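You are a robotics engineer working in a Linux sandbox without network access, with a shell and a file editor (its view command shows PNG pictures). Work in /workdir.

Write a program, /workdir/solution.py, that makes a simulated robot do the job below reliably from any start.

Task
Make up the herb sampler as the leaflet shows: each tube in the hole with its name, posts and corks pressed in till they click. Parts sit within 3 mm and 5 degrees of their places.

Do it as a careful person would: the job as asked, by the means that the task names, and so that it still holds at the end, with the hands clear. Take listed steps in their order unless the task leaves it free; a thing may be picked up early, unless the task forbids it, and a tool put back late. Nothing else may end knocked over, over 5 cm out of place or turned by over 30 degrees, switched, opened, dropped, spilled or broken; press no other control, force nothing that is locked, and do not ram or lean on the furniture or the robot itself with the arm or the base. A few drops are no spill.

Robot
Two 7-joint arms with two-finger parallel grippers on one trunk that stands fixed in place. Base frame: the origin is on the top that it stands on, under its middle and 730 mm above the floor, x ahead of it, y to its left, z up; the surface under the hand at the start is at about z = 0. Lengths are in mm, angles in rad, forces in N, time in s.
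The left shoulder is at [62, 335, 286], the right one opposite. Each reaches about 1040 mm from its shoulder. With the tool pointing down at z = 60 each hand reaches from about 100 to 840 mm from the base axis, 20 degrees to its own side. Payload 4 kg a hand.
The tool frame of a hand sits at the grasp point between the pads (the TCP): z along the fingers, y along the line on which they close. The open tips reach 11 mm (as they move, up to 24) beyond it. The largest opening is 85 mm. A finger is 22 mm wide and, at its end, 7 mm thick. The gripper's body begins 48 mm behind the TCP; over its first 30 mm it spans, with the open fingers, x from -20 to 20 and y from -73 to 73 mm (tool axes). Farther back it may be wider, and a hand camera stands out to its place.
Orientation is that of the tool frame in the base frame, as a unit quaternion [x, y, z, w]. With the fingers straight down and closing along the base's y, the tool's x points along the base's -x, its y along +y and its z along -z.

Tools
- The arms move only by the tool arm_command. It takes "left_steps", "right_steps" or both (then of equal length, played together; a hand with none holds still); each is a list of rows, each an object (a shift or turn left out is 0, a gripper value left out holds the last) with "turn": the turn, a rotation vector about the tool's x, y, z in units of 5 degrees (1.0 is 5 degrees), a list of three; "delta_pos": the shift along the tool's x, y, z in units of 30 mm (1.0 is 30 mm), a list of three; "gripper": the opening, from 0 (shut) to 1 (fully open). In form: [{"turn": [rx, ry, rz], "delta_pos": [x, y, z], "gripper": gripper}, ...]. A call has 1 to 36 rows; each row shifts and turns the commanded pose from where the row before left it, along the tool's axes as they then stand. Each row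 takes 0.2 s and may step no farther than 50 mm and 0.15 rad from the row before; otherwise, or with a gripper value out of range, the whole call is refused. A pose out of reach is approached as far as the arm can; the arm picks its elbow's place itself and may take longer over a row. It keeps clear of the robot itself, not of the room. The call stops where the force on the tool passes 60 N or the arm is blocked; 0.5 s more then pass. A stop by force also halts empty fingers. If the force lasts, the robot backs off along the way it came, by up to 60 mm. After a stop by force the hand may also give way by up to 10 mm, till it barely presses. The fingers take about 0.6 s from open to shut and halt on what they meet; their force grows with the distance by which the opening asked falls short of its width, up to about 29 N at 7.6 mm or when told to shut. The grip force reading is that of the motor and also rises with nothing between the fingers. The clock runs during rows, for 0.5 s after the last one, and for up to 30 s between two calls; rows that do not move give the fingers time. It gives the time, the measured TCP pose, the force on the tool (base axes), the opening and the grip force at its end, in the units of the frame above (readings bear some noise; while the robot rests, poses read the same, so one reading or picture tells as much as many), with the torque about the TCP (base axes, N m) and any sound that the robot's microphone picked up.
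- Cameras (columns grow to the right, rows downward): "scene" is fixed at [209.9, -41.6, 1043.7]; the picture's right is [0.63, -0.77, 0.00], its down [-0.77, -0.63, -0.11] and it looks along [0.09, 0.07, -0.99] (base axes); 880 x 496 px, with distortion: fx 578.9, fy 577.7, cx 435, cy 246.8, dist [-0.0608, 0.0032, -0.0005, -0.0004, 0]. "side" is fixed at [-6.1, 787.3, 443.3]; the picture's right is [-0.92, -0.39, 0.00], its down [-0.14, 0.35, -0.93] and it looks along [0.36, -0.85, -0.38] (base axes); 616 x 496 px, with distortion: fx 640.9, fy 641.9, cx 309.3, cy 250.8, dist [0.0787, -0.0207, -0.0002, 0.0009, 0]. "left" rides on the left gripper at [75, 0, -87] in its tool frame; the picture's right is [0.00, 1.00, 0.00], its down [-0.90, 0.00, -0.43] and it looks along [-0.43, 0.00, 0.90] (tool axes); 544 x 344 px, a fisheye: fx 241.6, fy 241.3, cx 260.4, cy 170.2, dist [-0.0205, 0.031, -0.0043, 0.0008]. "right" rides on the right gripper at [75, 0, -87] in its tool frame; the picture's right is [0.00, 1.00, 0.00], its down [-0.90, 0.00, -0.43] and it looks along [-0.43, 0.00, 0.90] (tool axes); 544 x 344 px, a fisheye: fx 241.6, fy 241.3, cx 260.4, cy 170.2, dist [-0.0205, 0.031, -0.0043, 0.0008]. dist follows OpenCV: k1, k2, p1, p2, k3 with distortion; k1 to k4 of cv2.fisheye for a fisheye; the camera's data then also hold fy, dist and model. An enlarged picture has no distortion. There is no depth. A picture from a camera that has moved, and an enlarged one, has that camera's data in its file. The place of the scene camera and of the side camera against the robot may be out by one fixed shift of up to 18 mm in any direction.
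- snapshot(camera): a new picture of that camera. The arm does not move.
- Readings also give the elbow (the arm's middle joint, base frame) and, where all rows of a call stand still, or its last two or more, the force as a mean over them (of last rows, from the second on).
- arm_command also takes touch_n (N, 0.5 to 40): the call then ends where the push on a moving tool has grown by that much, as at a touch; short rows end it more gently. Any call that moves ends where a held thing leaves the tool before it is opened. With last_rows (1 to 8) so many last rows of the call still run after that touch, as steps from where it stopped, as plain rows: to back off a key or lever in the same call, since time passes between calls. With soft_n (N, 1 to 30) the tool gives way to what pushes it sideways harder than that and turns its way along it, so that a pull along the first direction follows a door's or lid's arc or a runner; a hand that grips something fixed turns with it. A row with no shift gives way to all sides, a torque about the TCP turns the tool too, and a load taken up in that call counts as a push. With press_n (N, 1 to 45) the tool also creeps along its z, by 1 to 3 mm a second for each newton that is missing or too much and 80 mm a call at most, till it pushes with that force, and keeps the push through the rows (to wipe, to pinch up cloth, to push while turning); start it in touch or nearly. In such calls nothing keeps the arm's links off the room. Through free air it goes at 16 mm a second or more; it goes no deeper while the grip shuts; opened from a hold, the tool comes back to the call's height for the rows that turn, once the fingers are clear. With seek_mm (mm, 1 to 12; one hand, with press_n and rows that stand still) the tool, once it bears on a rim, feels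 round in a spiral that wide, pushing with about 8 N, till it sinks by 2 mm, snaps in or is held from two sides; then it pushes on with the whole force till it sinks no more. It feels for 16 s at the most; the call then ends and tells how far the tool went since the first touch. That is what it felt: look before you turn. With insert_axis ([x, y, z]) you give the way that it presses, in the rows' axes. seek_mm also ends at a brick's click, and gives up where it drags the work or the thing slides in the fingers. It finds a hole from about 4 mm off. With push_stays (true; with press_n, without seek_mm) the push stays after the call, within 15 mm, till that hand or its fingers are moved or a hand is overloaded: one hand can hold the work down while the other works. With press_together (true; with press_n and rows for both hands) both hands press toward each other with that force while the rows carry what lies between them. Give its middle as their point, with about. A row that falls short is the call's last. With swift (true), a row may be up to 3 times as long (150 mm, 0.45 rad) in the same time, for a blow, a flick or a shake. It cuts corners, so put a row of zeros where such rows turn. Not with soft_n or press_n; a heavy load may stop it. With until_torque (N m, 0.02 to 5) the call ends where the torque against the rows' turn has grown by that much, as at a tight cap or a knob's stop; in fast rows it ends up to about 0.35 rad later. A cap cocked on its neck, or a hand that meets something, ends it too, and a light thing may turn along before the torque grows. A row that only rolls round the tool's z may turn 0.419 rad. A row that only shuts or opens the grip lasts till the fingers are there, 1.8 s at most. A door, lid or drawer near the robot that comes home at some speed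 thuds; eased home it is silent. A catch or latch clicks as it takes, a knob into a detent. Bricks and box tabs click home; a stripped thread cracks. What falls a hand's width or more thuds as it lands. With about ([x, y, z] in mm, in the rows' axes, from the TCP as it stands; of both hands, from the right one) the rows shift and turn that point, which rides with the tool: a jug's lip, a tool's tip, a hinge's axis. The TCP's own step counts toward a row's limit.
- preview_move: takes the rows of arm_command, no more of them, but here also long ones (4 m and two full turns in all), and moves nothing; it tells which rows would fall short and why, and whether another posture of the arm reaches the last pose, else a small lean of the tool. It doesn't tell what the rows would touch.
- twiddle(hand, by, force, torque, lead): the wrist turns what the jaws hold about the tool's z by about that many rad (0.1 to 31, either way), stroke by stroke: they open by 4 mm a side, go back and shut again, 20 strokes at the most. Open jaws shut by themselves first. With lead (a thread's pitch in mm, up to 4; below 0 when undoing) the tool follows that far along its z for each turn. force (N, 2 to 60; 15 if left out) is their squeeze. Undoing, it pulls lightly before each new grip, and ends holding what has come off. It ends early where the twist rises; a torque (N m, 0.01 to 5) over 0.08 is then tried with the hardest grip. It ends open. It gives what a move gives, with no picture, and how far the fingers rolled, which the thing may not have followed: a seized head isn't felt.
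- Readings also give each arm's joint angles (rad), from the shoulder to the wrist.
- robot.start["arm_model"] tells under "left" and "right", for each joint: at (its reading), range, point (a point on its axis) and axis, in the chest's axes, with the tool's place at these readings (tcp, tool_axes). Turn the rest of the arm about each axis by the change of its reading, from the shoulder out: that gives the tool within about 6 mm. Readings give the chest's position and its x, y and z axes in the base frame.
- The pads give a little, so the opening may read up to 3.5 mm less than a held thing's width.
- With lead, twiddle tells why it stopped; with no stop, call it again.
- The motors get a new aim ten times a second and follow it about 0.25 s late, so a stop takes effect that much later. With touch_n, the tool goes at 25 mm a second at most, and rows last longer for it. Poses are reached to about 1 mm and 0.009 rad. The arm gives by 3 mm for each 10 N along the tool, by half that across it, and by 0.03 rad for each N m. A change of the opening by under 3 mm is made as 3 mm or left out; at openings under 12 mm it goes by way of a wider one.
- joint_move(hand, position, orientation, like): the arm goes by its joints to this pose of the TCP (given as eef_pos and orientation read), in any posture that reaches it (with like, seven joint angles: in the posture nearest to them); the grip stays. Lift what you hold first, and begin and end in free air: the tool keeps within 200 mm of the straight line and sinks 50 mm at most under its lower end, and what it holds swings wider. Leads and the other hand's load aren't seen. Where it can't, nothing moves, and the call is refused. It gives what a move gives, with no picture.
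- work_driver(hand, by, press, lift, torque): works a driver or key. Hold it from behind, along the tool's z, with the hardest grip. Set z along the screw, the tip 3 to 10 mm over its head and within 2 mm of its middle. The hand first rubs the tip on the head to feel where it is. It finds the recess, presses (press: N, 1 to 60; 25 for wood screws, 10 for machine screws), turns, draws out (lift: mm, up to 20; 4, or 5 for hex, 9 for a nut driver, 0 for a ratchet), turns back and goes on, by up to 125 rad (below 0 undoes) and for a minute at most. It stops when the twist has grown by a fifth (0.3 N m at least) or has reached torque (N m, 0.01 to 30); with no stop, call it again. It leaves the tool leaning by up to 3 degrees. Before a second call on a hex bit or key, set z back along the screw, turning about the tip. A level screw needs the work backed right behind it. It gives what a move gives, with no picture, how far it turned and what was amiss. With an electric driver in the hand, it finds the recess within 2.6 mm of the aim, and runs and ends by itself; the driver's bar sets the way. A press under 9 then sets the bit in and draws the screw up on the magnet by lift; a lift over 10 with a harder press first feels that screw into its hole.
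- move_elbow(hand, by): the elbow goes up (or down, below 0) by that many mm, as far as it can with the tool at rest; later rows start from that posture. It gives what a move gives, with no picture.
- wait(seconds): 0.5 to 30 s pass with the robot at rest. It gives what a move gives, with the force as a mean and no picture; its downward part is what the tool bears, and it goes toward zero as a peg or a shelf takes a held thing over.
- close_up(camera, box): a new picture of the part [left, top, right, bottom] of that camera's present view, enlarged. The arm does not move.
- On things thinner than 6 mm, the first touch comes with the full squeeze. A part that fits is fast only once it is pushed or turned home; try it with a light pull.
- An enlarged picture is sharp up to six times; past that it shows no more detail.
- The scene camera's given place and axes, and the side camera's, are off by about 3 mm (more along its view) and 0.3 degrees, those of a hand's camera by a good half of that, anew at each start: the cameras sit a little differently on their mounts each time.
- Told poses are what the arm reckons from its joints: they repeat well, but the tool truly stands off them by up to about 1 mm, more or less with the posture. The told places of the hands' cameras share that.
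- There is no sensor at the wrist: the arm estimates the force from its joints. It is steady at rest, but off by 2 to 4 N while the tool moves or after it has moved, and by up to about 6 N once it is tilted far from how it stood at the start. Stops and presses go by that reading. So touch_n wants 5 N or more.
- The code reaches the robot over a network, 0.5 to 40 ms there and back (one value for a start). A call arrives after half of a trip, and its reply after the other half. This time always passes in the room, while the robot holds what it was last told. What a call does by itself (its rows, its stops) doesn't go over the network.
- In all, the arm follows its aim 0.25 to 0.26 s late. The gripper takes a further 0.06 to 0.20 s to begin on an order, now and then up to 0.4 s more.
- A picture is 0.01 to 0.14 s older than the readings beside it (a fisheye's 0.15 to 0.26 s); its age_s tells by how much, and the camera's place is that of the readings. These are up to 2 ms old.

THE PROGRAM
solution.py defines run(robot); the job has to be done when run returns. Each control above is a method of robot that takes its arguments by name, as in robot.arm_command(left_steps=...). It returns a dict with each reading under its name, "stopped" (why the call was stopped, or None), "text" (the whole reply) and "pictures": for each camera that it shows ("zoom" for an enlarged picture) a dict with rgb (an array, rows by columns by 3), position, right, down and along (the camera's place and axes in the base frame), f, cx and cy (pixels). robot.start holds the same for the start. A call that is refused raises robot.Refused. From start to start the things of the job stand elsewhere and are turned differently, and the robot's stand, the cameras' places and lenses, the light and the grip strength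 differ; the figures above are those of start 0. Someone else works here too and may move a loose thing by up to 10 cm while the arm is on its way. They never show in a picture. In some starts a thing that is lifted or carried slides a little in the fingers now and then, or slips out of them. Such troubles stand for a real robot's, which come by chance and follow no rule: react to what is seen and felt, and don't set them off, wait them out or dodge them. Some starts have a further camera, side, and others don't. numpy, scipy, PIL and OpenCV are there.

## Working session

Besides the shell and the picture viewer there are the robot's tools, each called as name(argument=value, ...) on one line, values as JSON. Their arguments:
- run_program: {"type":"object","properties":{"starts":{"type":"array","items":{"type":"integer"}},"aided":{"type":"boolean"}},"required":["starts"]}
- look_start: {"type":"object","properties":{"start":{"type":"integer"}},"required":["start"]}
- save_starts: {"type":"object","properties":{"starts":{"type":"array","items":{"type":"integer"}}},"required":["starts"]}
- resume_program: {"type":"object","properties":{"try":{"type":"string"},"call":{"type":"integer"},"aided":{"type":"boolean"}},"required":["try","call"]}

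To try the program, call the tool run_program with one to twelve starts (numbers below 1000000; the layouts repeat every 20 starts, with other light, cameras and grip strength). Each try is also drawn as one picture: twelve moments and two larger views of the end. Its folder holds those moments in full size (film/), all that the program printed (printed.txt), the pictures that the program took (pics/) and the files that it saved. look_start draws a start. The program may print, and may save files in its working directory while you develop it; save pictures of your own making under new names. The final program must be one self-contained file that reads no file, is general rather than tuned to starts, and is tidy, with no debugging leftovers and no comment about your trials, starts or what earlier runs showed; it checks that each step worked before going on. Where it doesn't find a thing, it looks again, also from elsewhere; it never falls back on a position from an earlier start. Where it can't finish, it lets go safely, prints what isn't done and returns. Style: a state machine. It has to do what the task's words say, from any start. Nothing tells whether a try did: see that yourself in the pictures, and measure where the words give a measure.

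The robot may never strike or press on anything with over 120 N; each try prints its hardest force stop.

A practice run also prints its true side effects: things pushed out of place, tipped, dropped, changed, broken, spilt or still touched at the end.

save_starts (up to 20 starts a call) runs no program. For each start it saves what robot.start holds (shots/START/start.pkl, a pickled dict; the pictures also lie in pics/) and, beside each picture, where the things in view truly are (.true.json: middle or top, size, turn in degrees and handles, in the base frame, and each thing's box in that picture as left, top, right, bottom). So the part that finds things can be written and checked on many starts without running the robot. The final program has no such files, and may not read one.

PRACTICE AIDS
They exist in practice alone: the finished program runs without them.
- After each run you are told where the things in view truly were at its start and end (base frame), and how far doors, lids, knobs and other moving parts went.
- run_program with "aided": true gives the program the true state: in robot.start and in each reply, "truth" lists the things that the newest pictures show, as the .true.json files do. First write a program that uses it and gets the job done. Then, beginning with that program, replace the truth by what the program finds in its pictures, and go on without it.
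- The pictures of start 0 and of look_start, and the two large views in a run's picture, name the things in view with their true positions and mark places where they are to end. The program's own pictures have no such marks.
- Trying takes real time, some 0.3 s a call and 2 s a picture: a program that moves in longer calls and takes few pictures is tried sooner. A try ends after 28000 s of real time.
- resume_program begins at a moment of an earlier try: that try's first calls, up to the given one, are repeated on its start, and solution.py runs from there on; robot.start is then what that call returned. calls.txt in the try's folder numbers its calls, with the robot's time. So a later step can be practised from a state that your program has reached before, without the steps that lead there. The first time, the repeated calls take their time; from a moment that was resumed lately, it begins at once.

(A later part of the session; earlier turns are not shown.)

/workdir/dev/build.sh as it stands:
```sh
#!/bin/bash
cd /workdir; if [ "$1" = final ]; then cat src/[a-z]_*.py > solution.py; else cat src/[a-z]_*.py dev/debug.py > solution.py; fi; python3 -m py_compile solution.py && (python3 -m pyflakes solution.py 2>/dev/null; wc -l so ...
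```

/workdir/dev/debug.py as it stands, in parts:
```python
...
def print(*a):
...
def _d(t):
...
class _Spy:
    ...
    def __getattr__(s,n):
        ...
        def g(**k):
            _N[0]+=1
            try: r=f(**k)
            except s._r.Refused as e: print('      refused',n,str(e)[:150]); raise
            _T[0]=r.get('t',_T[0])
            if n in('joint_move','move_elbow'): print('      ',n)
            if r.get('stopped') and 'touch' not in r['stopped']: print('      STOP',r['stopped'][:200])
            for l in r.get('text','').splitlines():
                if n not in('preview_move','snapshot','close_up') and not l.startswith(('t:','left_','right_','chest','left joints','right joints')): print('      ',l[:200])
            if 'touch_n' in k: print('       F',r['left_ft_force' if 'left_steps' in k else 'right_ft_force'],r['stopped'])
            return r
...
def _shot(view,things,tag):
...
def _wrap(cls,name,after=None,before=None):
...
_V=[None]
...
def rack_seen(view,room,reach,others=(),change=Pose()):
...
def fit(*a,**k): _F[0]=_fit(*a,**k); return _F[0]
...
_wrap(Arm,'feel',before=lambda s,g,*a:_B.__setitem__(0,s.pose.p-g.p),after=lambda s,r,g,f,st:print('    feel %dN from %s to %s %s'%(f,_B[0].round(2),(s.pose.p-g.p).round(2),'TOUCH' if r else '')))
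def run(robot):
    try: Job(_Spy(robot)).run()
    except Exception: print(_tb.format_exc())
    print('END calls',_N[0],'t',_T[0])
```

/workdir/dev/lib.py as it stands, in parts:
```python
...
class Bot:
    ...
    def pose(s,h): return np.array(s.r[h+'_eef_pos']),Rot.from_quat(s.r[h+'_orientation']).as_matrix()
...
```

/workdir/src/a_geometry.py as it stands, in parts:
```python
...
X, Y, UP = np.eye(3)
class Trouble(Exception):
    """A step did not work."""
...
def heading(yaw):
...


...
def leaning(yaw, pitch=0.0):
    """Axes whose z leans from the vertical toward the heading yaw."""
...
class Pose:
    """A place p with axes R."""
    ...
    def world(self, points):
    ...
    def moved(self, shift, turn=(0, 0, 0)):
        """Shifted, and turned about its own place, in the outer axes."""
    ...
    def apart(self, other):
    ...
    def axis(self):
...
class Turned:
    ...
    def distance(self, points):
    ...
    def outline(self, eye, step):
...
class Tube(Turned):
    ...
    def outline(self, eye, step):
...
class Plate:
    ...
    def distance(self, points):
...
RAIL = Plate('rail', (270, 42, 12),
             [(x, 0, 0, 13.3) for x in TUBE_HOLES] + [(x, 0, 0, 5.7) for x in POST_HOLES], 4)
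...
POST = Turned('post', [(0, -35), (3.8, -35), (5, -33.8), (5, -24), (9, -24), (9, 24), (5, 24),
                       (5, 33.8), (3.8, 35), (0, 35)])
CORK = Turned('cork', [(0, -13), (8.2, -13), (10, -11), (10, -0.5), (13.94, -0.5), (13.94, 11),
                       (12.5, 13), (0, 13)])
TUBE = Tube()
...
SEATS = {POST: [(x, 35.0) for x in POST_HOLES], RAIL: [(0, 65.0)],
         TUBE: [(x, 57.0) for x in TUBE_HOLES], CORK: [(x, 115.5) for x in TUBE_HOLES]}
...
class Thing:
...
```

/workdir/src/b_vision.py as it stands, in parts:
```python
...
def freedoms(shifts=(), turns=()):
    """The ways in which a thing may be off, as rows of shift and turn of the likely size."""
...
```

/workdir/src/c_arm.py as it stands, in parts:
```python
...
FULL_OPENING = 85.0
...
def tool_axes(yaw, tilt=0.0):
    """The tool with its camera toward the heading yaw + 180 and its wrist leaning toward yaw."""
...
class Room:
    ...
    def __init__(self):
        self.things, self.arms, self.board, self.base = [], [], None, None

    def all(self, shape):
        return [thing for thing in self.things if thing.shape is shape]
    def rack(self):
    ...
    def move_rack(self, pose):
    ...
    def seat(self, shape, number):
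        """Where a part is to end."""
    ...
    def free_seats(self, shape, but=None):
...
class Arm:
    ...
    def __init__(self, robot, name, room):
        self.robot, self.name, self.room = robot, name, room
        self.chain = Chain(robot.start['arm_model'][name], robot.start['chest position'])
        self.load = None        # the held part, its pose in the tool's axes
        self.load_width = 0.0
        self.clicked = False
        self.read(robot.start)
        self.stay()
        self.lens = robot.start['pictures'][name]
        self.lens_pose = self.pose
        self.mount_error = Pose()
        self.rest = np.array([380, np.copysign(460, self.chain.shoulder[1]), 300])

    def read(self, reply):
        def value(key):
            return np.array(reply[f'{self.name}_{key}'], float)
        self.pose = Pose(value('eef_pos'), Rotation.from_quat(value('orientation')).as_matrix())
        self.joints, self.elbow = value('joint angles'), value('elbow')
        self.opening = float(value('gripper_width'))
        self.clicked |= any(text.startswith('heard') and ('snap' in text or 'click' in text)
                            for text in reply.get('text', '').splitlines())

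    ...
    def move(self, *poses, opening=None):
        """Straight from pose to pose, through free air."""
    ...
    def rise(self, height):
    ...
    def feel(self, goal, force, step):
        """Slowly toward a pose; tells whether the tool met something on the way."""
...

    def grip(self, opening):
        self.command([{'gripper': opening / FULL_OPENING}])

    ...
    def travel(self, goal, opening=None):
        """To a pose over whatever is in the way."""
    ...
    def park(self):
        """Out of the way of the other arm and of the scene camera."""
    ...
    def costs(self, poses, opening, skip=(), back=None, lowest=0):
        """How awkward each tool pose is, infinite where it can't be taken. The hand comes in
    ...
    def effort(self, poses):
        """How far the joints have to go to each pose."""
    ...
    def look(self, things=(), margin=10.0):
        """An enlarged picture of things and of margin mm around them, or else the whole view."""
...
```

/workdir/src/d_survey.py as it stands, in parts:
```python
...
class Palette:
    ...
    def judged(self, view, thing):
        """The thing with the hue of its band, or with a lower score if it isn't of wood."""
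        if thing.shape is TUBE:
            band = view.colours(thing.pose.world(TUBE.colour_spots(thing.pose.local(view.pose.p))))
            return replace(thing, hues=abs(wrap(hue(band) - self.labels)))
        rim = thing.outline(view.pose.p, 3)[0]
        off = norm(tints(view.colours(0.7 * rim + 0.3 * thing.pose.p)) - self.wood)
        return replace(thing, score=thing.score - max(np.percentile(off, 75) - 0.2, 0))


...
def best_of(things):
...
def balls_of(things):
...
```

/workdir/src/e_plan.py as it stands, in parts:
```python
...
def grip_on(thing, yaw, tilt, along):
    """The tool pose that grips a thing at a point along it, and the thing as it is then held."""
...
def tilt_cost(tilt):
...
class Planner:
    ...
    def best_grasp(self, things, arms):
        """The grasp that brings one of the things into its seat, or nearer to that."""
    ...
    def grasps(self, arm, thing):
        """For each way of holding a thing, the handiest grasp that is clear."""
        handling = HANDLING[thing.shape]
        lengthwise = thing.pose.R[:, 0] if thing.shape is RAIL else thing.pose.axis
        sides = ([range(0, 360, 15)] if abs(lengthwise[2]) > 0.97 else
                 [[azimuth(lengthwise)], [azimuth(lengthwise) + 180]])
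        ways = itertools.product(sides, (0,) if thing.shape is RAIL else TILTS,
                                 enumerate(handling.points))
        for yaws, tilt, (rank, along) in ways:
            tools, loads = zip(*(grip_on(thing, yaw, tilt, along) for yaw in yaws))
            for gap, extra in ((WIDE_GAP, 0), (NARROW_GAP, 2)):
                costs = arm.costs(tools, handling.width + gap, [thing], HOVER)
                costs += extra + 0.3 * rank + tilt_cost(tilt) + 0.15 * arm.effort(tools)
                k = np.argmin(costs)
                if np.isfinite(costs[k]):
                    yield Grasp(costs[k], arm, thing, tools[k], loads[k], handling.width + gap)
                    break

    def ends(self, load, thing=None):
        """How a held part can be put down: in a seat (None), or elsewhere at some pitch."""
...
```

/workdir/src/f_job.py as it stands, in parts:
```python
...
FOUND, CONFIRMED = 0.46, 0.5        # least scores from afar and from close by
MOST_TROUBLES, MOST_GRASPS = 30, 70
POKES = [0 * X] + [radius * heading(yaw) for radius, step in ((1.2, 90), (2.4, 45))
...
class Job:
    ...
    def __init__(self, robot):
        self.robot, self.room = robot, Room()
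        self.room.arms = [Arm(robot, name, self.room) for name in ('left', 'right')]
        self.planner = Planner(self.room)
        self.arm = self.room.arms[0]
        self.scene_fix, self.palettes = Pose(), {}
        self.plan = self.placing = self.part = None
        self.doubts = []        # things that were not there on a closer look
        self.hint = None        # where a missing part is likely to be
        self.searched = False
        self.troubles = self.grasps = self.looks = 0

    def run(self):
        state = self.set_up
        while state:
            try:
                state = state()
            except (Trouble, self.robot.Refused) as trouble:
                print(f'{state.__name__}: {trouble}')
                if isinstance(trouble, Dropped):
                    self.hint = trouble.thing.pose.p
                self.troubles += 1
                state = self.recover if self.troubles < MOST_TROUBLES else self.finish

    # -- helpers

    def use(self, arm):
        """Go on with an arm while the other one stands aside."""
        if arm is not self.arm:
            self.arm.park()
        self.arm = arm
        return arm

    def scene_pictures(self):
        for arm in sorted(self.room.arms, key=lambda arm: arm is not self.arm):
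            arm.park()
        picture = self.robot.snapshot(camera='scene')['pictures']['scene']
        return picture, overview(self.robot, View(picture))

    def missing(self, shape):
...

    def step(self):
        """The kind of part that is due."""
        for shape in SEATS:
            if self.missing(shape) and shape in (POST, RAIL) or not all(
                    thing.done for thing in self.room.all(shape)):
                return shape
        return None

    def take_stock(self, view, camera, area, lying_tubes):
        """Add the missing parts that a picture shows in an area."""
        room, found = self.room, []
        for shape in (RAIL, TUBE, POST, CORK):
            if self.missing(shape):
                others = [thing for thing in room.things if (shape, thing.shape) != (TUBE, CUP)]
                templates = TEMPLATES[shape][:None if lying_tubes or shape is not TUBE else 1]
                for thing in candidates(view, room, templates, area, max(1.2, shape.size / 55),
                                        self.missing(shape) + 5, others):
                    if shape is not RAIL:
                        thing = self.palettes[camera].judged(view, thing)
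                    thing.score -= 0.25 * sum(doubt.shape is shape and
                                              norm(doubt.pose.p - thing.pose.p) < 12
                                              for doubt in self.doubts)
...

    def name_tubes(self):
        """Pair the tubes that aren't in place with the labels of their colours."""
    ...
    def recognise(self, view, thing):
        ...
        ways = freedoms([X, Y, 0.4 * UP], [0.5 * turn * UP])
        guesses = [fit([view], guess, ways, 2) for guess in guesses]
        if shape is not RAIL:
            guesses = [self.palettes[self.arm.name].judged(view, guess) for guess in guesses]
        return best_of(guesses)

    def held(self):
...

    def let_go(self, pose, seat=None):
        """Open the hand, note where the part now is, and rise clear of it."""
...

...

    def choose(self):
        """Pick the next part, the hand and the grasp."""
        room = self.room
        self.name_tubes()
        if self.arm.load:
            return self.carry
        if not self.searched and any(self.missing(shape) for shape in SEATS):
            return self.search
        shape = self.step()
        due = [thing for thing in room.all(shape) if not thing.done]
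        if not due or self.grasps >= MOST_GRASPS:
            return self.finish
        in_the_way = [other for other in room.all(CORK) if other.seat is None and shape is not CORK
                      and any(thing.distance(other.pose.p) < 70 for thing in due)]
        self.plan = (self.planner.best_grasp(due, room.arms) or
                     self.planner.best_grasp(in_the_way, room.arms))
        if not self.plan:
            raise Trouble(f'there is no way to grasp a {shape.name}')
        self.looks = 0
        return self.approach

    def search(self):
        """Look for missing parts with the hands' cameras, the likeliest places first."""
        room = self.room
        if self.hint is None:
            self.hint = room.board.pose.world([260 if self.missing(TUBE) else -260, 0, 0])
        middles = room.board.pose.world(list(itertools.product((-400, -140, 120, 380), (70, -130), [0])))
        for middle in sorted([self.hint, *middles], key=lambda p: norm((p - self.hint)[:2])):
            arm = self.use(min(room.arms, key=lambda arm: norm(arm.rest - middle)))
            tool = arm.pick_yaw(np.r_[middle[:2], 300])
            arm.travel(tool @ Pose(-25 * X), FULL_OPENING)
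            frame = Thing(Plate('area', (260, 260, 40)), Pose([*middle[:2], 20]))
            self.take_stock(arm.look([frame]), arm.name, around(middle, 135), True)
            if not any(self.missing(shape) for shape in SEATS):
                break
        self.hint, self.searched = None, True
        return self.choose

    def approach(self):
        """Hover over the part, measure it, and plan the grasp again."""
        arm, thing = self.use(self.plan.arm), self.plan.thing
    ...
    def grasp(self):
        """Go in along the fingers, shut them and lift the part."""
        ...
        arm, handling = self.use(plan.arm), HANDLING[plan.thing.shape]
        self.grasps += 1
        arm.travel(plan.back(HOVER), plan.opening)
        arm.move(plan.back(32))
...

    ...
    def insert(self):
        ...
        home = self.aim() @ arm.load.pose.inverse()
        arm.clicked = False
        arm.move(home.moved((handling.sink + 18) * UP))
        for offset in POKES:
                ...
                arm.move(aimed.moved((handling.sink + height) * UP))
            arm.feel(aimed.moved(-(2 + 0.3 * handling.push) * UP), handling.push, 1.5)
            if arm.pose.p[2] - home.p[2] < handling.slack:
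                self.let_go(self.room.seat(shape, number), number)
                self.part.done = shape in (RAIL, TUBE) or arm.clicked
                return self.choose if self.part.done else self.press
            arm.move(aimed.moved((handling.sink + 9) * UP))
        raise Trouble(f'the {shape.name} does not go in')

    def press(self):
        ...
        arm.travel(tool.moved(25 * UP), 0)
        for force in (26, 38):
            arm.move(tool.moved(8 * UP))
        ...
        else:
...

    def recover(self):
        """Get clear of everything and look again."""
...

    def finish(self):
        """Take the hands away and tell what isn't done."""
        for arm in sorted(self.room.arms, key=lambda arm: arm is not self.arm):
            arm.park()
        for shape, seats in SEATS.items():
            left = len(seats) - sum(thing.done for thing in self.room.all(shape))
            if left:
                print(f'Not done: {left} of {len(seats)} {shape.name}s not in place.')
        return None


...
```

```bash
cd /workdir && python3 - <<'E'
s=open('src/c_arm.py').read()
s=s.replace('''        self.clicked = False
        self.read(robot.start)''','''        self.read(robot.start)''')
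s=s.replace('''        self.clicked |= any(text.startswith('heard') and ('snap' in text or 'click' in text)
                            for text in reply.get('text', '').splitlines())''','''        self.room.clicked |= any(text.startswith('heard') and ('snap' in text or 'click' in text)
                                 for text in reply.get('text', '').splitlines())''')
s=s.replace('''        self.things, self.arms, self.board, self.base = [], [], None, None
''','''        self.things, self.arms, self.board, self.base = [], [], None, None
        self.clicked = False
''')
s=s.replace('''    def grip(self, opening):''','''    def push(self, goal, force):
        """Down to a pose and on against what is there, till the push has grown to a force.
        Returns how far above the pose the tool ends."""
        self.feel(goal.moved(-(3 + 0.45 * force) * UP), force, 1.4)
        return self.pose.p[2] - goal.p[2]

    def grip(self, opening):''')
open('src/c_arm.py','w').write(s)

s=open('src/e_plan.py').read()
s=s.replace('''            tools, loads = zip(*(grip_on(thing, yaw, tilt, along) for yaw in yaws))
''','''            tools, loads = zip(*(grip_on(thing, yaw, tilt, along) for yaw in yaws))
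            guess = 0 if thing.top_known else 3 * (heading(yaws[0]) @ thing.pose.axis < 0)
''')
s=s.replace("costs += extra + 0.3 * rank + tilt_cost(tilt) + 0.15 * arm.effort(tools)","costs += extra + guess + 0.3 * rank + tilt_cost(tilt) + 0.15 * arm.effort(tools)")
open('src/e_plan.py','w').write(s)

s=open('src/f_job.py').read()
i=s.index("    def run(self):"); j=s.index("    # -- helpers")
s=s[:i]+'''    def run(self):
        state = self.set_up
        while state and self.troubles < MOST_TROUBLES + 3:
            try:
                state = state()
            except (Trouble, self.robot.Refused) as trouble:
                print(f'{state.__name__}: {trouble}')
                if isinstance(trouble, Dropped):
                    self.hint = trouble.thing.pose.p
                self.troubles += 1
                state = self.recover if self.troubles < MOST_TROUBLES else self.finish
        for shape, seats in SEATS.items():
            left = len(seats) - sum(thing.done for thing in self.room.all(shape))
            if left:
                print(f'Not done: {left} of {len(seats)} {shape.name}s not in place.')

'''+s[j:]
i=s.index("    def step(self):"); j=s.index("    def take_stock(")
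s=s[:i]+'''    def due(self):
        """The parts whose turn it is."""
        for shape in SEATS:
            things = [thing for thing in self.room.all(shape)
                      if not thing.done and self.room.free_seats(shape, thing)]
            if things or shape in (POST, RAIL) and self.missing(shape):
                return things
        return []

'''+s[j:]
i=s.index("    def choose(self):"); j=s.index("    def search(self):")
s=s[:i]+'''    def choose(self):
        """Pick the next part, the hand and the grasp."""
        room = self.room
        self.name_tubes()
        self.rounds += 1
        if self.rounds > MOST_ROUNDS:
            return self.finish
        if self.arm.load:
            return self.carry
        if not self.searched and any(map(self.missing, SEATS)):
            return self.search if self.inspected else self.inspect
        due = self.due()
        if not due:
            return self.finish if self.inspected else self.inspect
        for self.part in due:
            if self.part.shape in (POST, CORK) and self.part.seat is not None and (
                    self.part.pose.axis[2] > 0):
                return self.press
        in_the_way = [cork for cork in room.all(CORK) if cork.seat is None and cork not in due
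                      and any(thing.distance(cork.pose.p) < 70 for thing in due)]
        self.plan = (self.planner.best_grasp(due, room.arms) or
                     self.planner.best_grasp(in_the_way, room.arms))
        if not self.plan:
            raise Trouble(f'there is no way to grasp a {due[0].shape.name}')
        self.looks = 0
        return self.approach

    def inspect(self):
        """See from the side whether the parts in the rack sit right, and whether a missing one
        has come to lie in its seat."""
        room, arm = self.room, self.arm
        if self.grasped:
            tools = [Pose(room.base.pose.world(80 * UP), room.base.pose.R @ tool_axes(yaw, -15)) @
                     Pose([25, 0, -135]) for yaw in (90, -90)]
            arm.travel(tools[np.argmin(arm.costs(tools, FULL_OPENING))], FULL_OPENING)
            base = rack_seen(arm.look(room.rack()), room, 5)
            if base.score < CONFIRMED:
                raise Trouble('the rack is not where it was')
            room.move_rack(base.pose)
            for shape, seats in SEATS.items():
                for number in range(len(seats)):
                    self.check_seat(shape, number)
        self.inspected = True
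        return self.choose

'''+s[j:]
s=s.replace('''    def let_go(self, pose, seat=None):''','''    def check_seat(self, shape, number):
        """Bring what is believed of a seat into line with a close look at it."""
        room, arm = self.room, self.arm
        part = next((thing for thing in room.all(shape) if thing.seat == number), None)
        if not part and not (self.missing(shape) and number in room.free_seats(shape)):
            return
        guess = Thing(shape, room.seat(shape, number), seat=number)
        view = arm.look([guess])
        hiding = balls_of(thing for thing in room.rack() if thing is not part and
                          (thing.shape is not TUBE or thing.seat != number or shape is RAIL))
        turn = min(1.5, 50 / shape.size)
        seen = fit([view], guess, freedoms([1.2 * X, 1.2 * Y, 2 * UP], [turn * X, turn * Y]), 5, hiding)
        seen = self.palettes[arm.name].judged(view, seen)
        offset, tilt = seen.pose.p - guess.pose.p, seen.pose.apart(guess.pose)[1]
        if not part and seen.score > CONFIRMED:
            room.things.append(replace(seen, pose=guess.pose, done=shape is RAIL or (
                shape is TUBE and np.argmin(seen.hues) == number)))

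    def let_go(self, pose, seat=None):''')
s=s.replace('''        self.searched = False
        return self.calibrate''','''        self.searched = self.inspected = False
        return self.calibrate''')
s=s.replace('''        self.searched = False
        self.troubles = self.grasps = self.looks = 0''','''        self.searched = self.inspected = self.grasped = False
        self.troubles = self.rounds = self.looks = 0''')
s=s.replace("MOST_TROUBLES, MOST_GRASPS = 30, 70","MOST_TROUBLES, MOST_ROUNDS = 30, 150")
s=s.replace('''        self.grasps += 1
''','''        self.grasped, self.inspected, self.room.clicked = True, False, False
''')
s=s.replace('''        arm.clicked = False
        arm.move(home''','''        arm.move(home''')
s=s.replace('''            arm.feel(aimed.moved(-(2 + 0.3 * handling.push) * UP), handling.push, 1.5)
            if arm.pose.p[2] - home.p[2] < handling.slack:
                self.let_go(self.room.seat(shape, number), number)
                self.part.done = shape in (RAIL, TUBE) or arm.clicked
                return self.choose if self.part.done else self.press
''','''            if arm.push(aimed, handling.push) < handling.slack:
                self.let_go(self.room.seat(shape, number), number)
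                self.part.done = shape in (RAIL, TUBE) or self.room.clicked
                return self.choose
''')
i=s.index("        for force in (26, 38):"); j=s.index("    def recover(self):")
s=s[:i]+'''        for force in (26, 36):
            arm.move(tool.moved(8 * UP))
            there = arm.push(tool, force) > -5
            if self.room.clicked or not there:
                break
        arm.rise(40)
        if there and self.room.clicked:
            part.done = True
        elif there and part.shape is POST:
            part.pose, part.top_known = part.pose @ Pose(R=leaning(0, 180)), True
        else:
            self.room.things.remove(part)
            raise Trouble(f'the {part.shape.name} did not click')
        return self.choose

'''+s[j:]
i=s.index("    def finish(self):"); j=s.index("\n\ndef run(robot):")
s=s[:i]+'''    def finish(self):
        """Put back what a hand still holds, and take the hands away."""
        arm = self.arm
        if arm.load:
            arm.travel(self.plan.tool.moved(45 * UP))
            arm.feel(self.plan.tool, 8, 2)
            self.let_go(self.held().pose)
        self.park_both()
        return None
'''+s[j:]
s=s.replace('''    def scene_pictures(self):
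        for arm in sorted(self.room.arms, key=lambda arm: arm is not self.arm):
            arm.park()
''','''    def park_both(self):
        for arm in sorted(self.room.arms, key=lambda arm: arm is not self.arm):
            arm.park()

    def scene_pictures(self):
        self.park_both()
''')
s=s.replace("            if not any(self.missing(shape) for shape in SEATS):","            if not any(map(self.missing, SEATS)):")
open('src/f_job.py','w').write(s)

s=open('src/d_survey.py').read()
s=s.replace('''        rim = thing.outline(view.pose.p, 3)[0]
''','''        if isinstance(thing.shape, Plate):
            return thing
        rim = thing.outline(view.pose.p, 3)[0]
''')
open('src/d_survey.py','w').write(s)
s=open('src/f_job.py').read()
s=s.replace('''                    if shape is not RAIL:
                        thing = self.palettes[camera].judged(view, thing)
''','''                    thing = self.palettes[camera].judged(view, thing)
''')
s=s.replace('''        guesses = [fit([view], guess, ways, 2) for guess in guesses]
        if shape is not RAIL:
            guesses = [self.palettes[self.arm.name].judged(view, guess) for guess in guesses]
        return best_of(guesses)
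''','''        return best_of(self.palettes[self.arm.name].judged(view, fit([view], guess, ways, 2))
                       for guess in guesses)
''')
open('src/f_job.py','w').write(s)
s=open('dev/debug.py').read()
s=s.replace("def run(robot):","""_wrap(Job,'check_seat',before=lambda s,*a:_F.__setitem__(0,None),after=lambda s,r,sh,n:_F[0] and (print('    seat',n,_d(_F[0]),(_F[0].pose.p-s.room.seat(sh,n).p).round(1)),_shot(_V[0],[_F[0]],'seat')))
def run(robot):""")
s=s.replace("l[:200]","l[:90]").replace("""'right_ft_force'],r['stopped'])""","""'right_ft_force'])""").replace("if r.get('stopped') and 'touch' not in r['stopped']:","if r.get('stopped') and 'as much as was asked' not in r['stopped']:")
s=s.replace("not l.startswith(('t:',","not l.startswith(('t:','stopped',")
open('dev/debug.py','w').write(s)
E
dev/build.sh
```

```text
1772 solution.py
```

run_program(starts=[41])

```text
start 41: the program ran to its end; ended at 529 s after 563 calls; force stops 0; side effects: none; picture: runs/021_start41/film.png
truly, at the start (base frame, mm): rack rail middle [390.0, -10.0, 16.0], turned -90.0 degrees; mint tube middle [330.0, 190.0, 68.0], turned -120.0 degrees; camomile tube middle [260.0, 310.0, 68.0], turned -105.0 degrees; hibiscus tube middle [330.0, 250.0, 68.0], turned -90.0 degrees; lavender tube middle [260.0, 250.0, 68.0], turned -75.0 degrees; marigold tube middle [260.0, 190.0, 68.0], turned -60.0 degrees; rack post middle [438.0, -151.0, 19.0], turned 106.0 degrees; rack post middle [315.0, -296.0, 19.0], turned 116.0 degrees; cork stopper middle [370.0, -237.0, 23.0], turned 92.0 degrees; cork stopper middle [362.0, -328.0, 23.0], turned -114.0 degrees; cork stopper middle [433.0, -286.0, 23.0], turned 21.0 degrees; cork stopper middle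 [320.0, -210.0, 23.0], turned -90.0 degrees; cork stopper middle [461.0, -345.0, 13.0], turned 89.0 degrees; sampler board middle [330.0, -10.0, 19.0], turned -90.0 degrees; rack base middle [270.0, -10.0, 21.0], turned -90.0 degrees; herb sampler leaflet middle [615.0, 34.0, 133.0], turned -92.0 degrees
truly, at the end (base frame, mm): rack rail middle [390.0, -10.0, 16.0], turned -90.0 degrees; mint tube middle [330.0, 190.0, 68.0], turned -120.0 degrees; camomile tube middle [260.0, 310.0, 68.0], turned -105.0 degrees; hibiscus tube middle [330.0, 250.0, 68.0], turned -90.0 degrees; lavender tube middle [260.0, 250.0, 68.0], turned -75.0 degrees; marigold tube middle [260.0, 190.0, 68.0], turned -60.0 degrees; rack post middle [270.0, -128.0, 56.0], turned 26.0 degrees; rack post middle [271.0, 109.0, 56.0], turned -40.0 degrees; cork stopper middle [370.0, -237.0, 23.0], turned 92.0 degrees; cork stopper middle [362.0, -328.0, 23.0], turned -114.0 degrees; cork stopper middle [433.0, -286.0, 23.0], turned 21.0 degrees; cork stopper middle [320.0, -210.0, 23.0], turned -90.0 degrees; cork stopper middle [461.0, -345.0, 13.0], turned 89.0 degrees
124 choose: there is no way to grasp a post
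143 choose: there is no way to grasp a post
158 choose: there is no way to grasp a post
173 choose: there is no way to grasp a post
188 choose: there is no way to grasp a post
203 choose: there is no way to grasp a post
218 choose: there is no way to grasp a post
233 choose: there is no way to grasp a post
248 choose: there is no way to grasp a post
263 choose: there is no way to grasp a post
278 choose: there is no way to grasp a post
293 choose: there is no way to grasp a post
308 choose: there is no way to grasp a post
323 choose: there is no way to grasp a post
338 choose: there is no way to grasp a post
353 choose: there is no way to grasp a post
368 choose: there is no way to grasp a post
383 choose: there is no way to grasp a post
398 choose: there is no way to grasp a post
413 choose: there is no way to grasp a post
428 choose: there is no way to grasp a post
443 choose: there is no way to grasp a post
458 choose: there is no way to grasp a post
473 choose: there is no way to grasp a post
488 choose: there is no way to grasp a post
503 choose: there is no way to grasp a post
518 choose: there is no way to grasp a post
533 choose: there is no way to grasp a post
548 choose: there is no way to grasp a post
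563 choose: there is no way to grasp a post
563 Not done: 1 of 2 posts not in place.
563 Not done: 1 of 1 rails not in place.
563 Not done: 5 of 5 tubes not in place.
563 Not done: 5 of 5 corks not in place.
563 END calls 563 t 159.1
```

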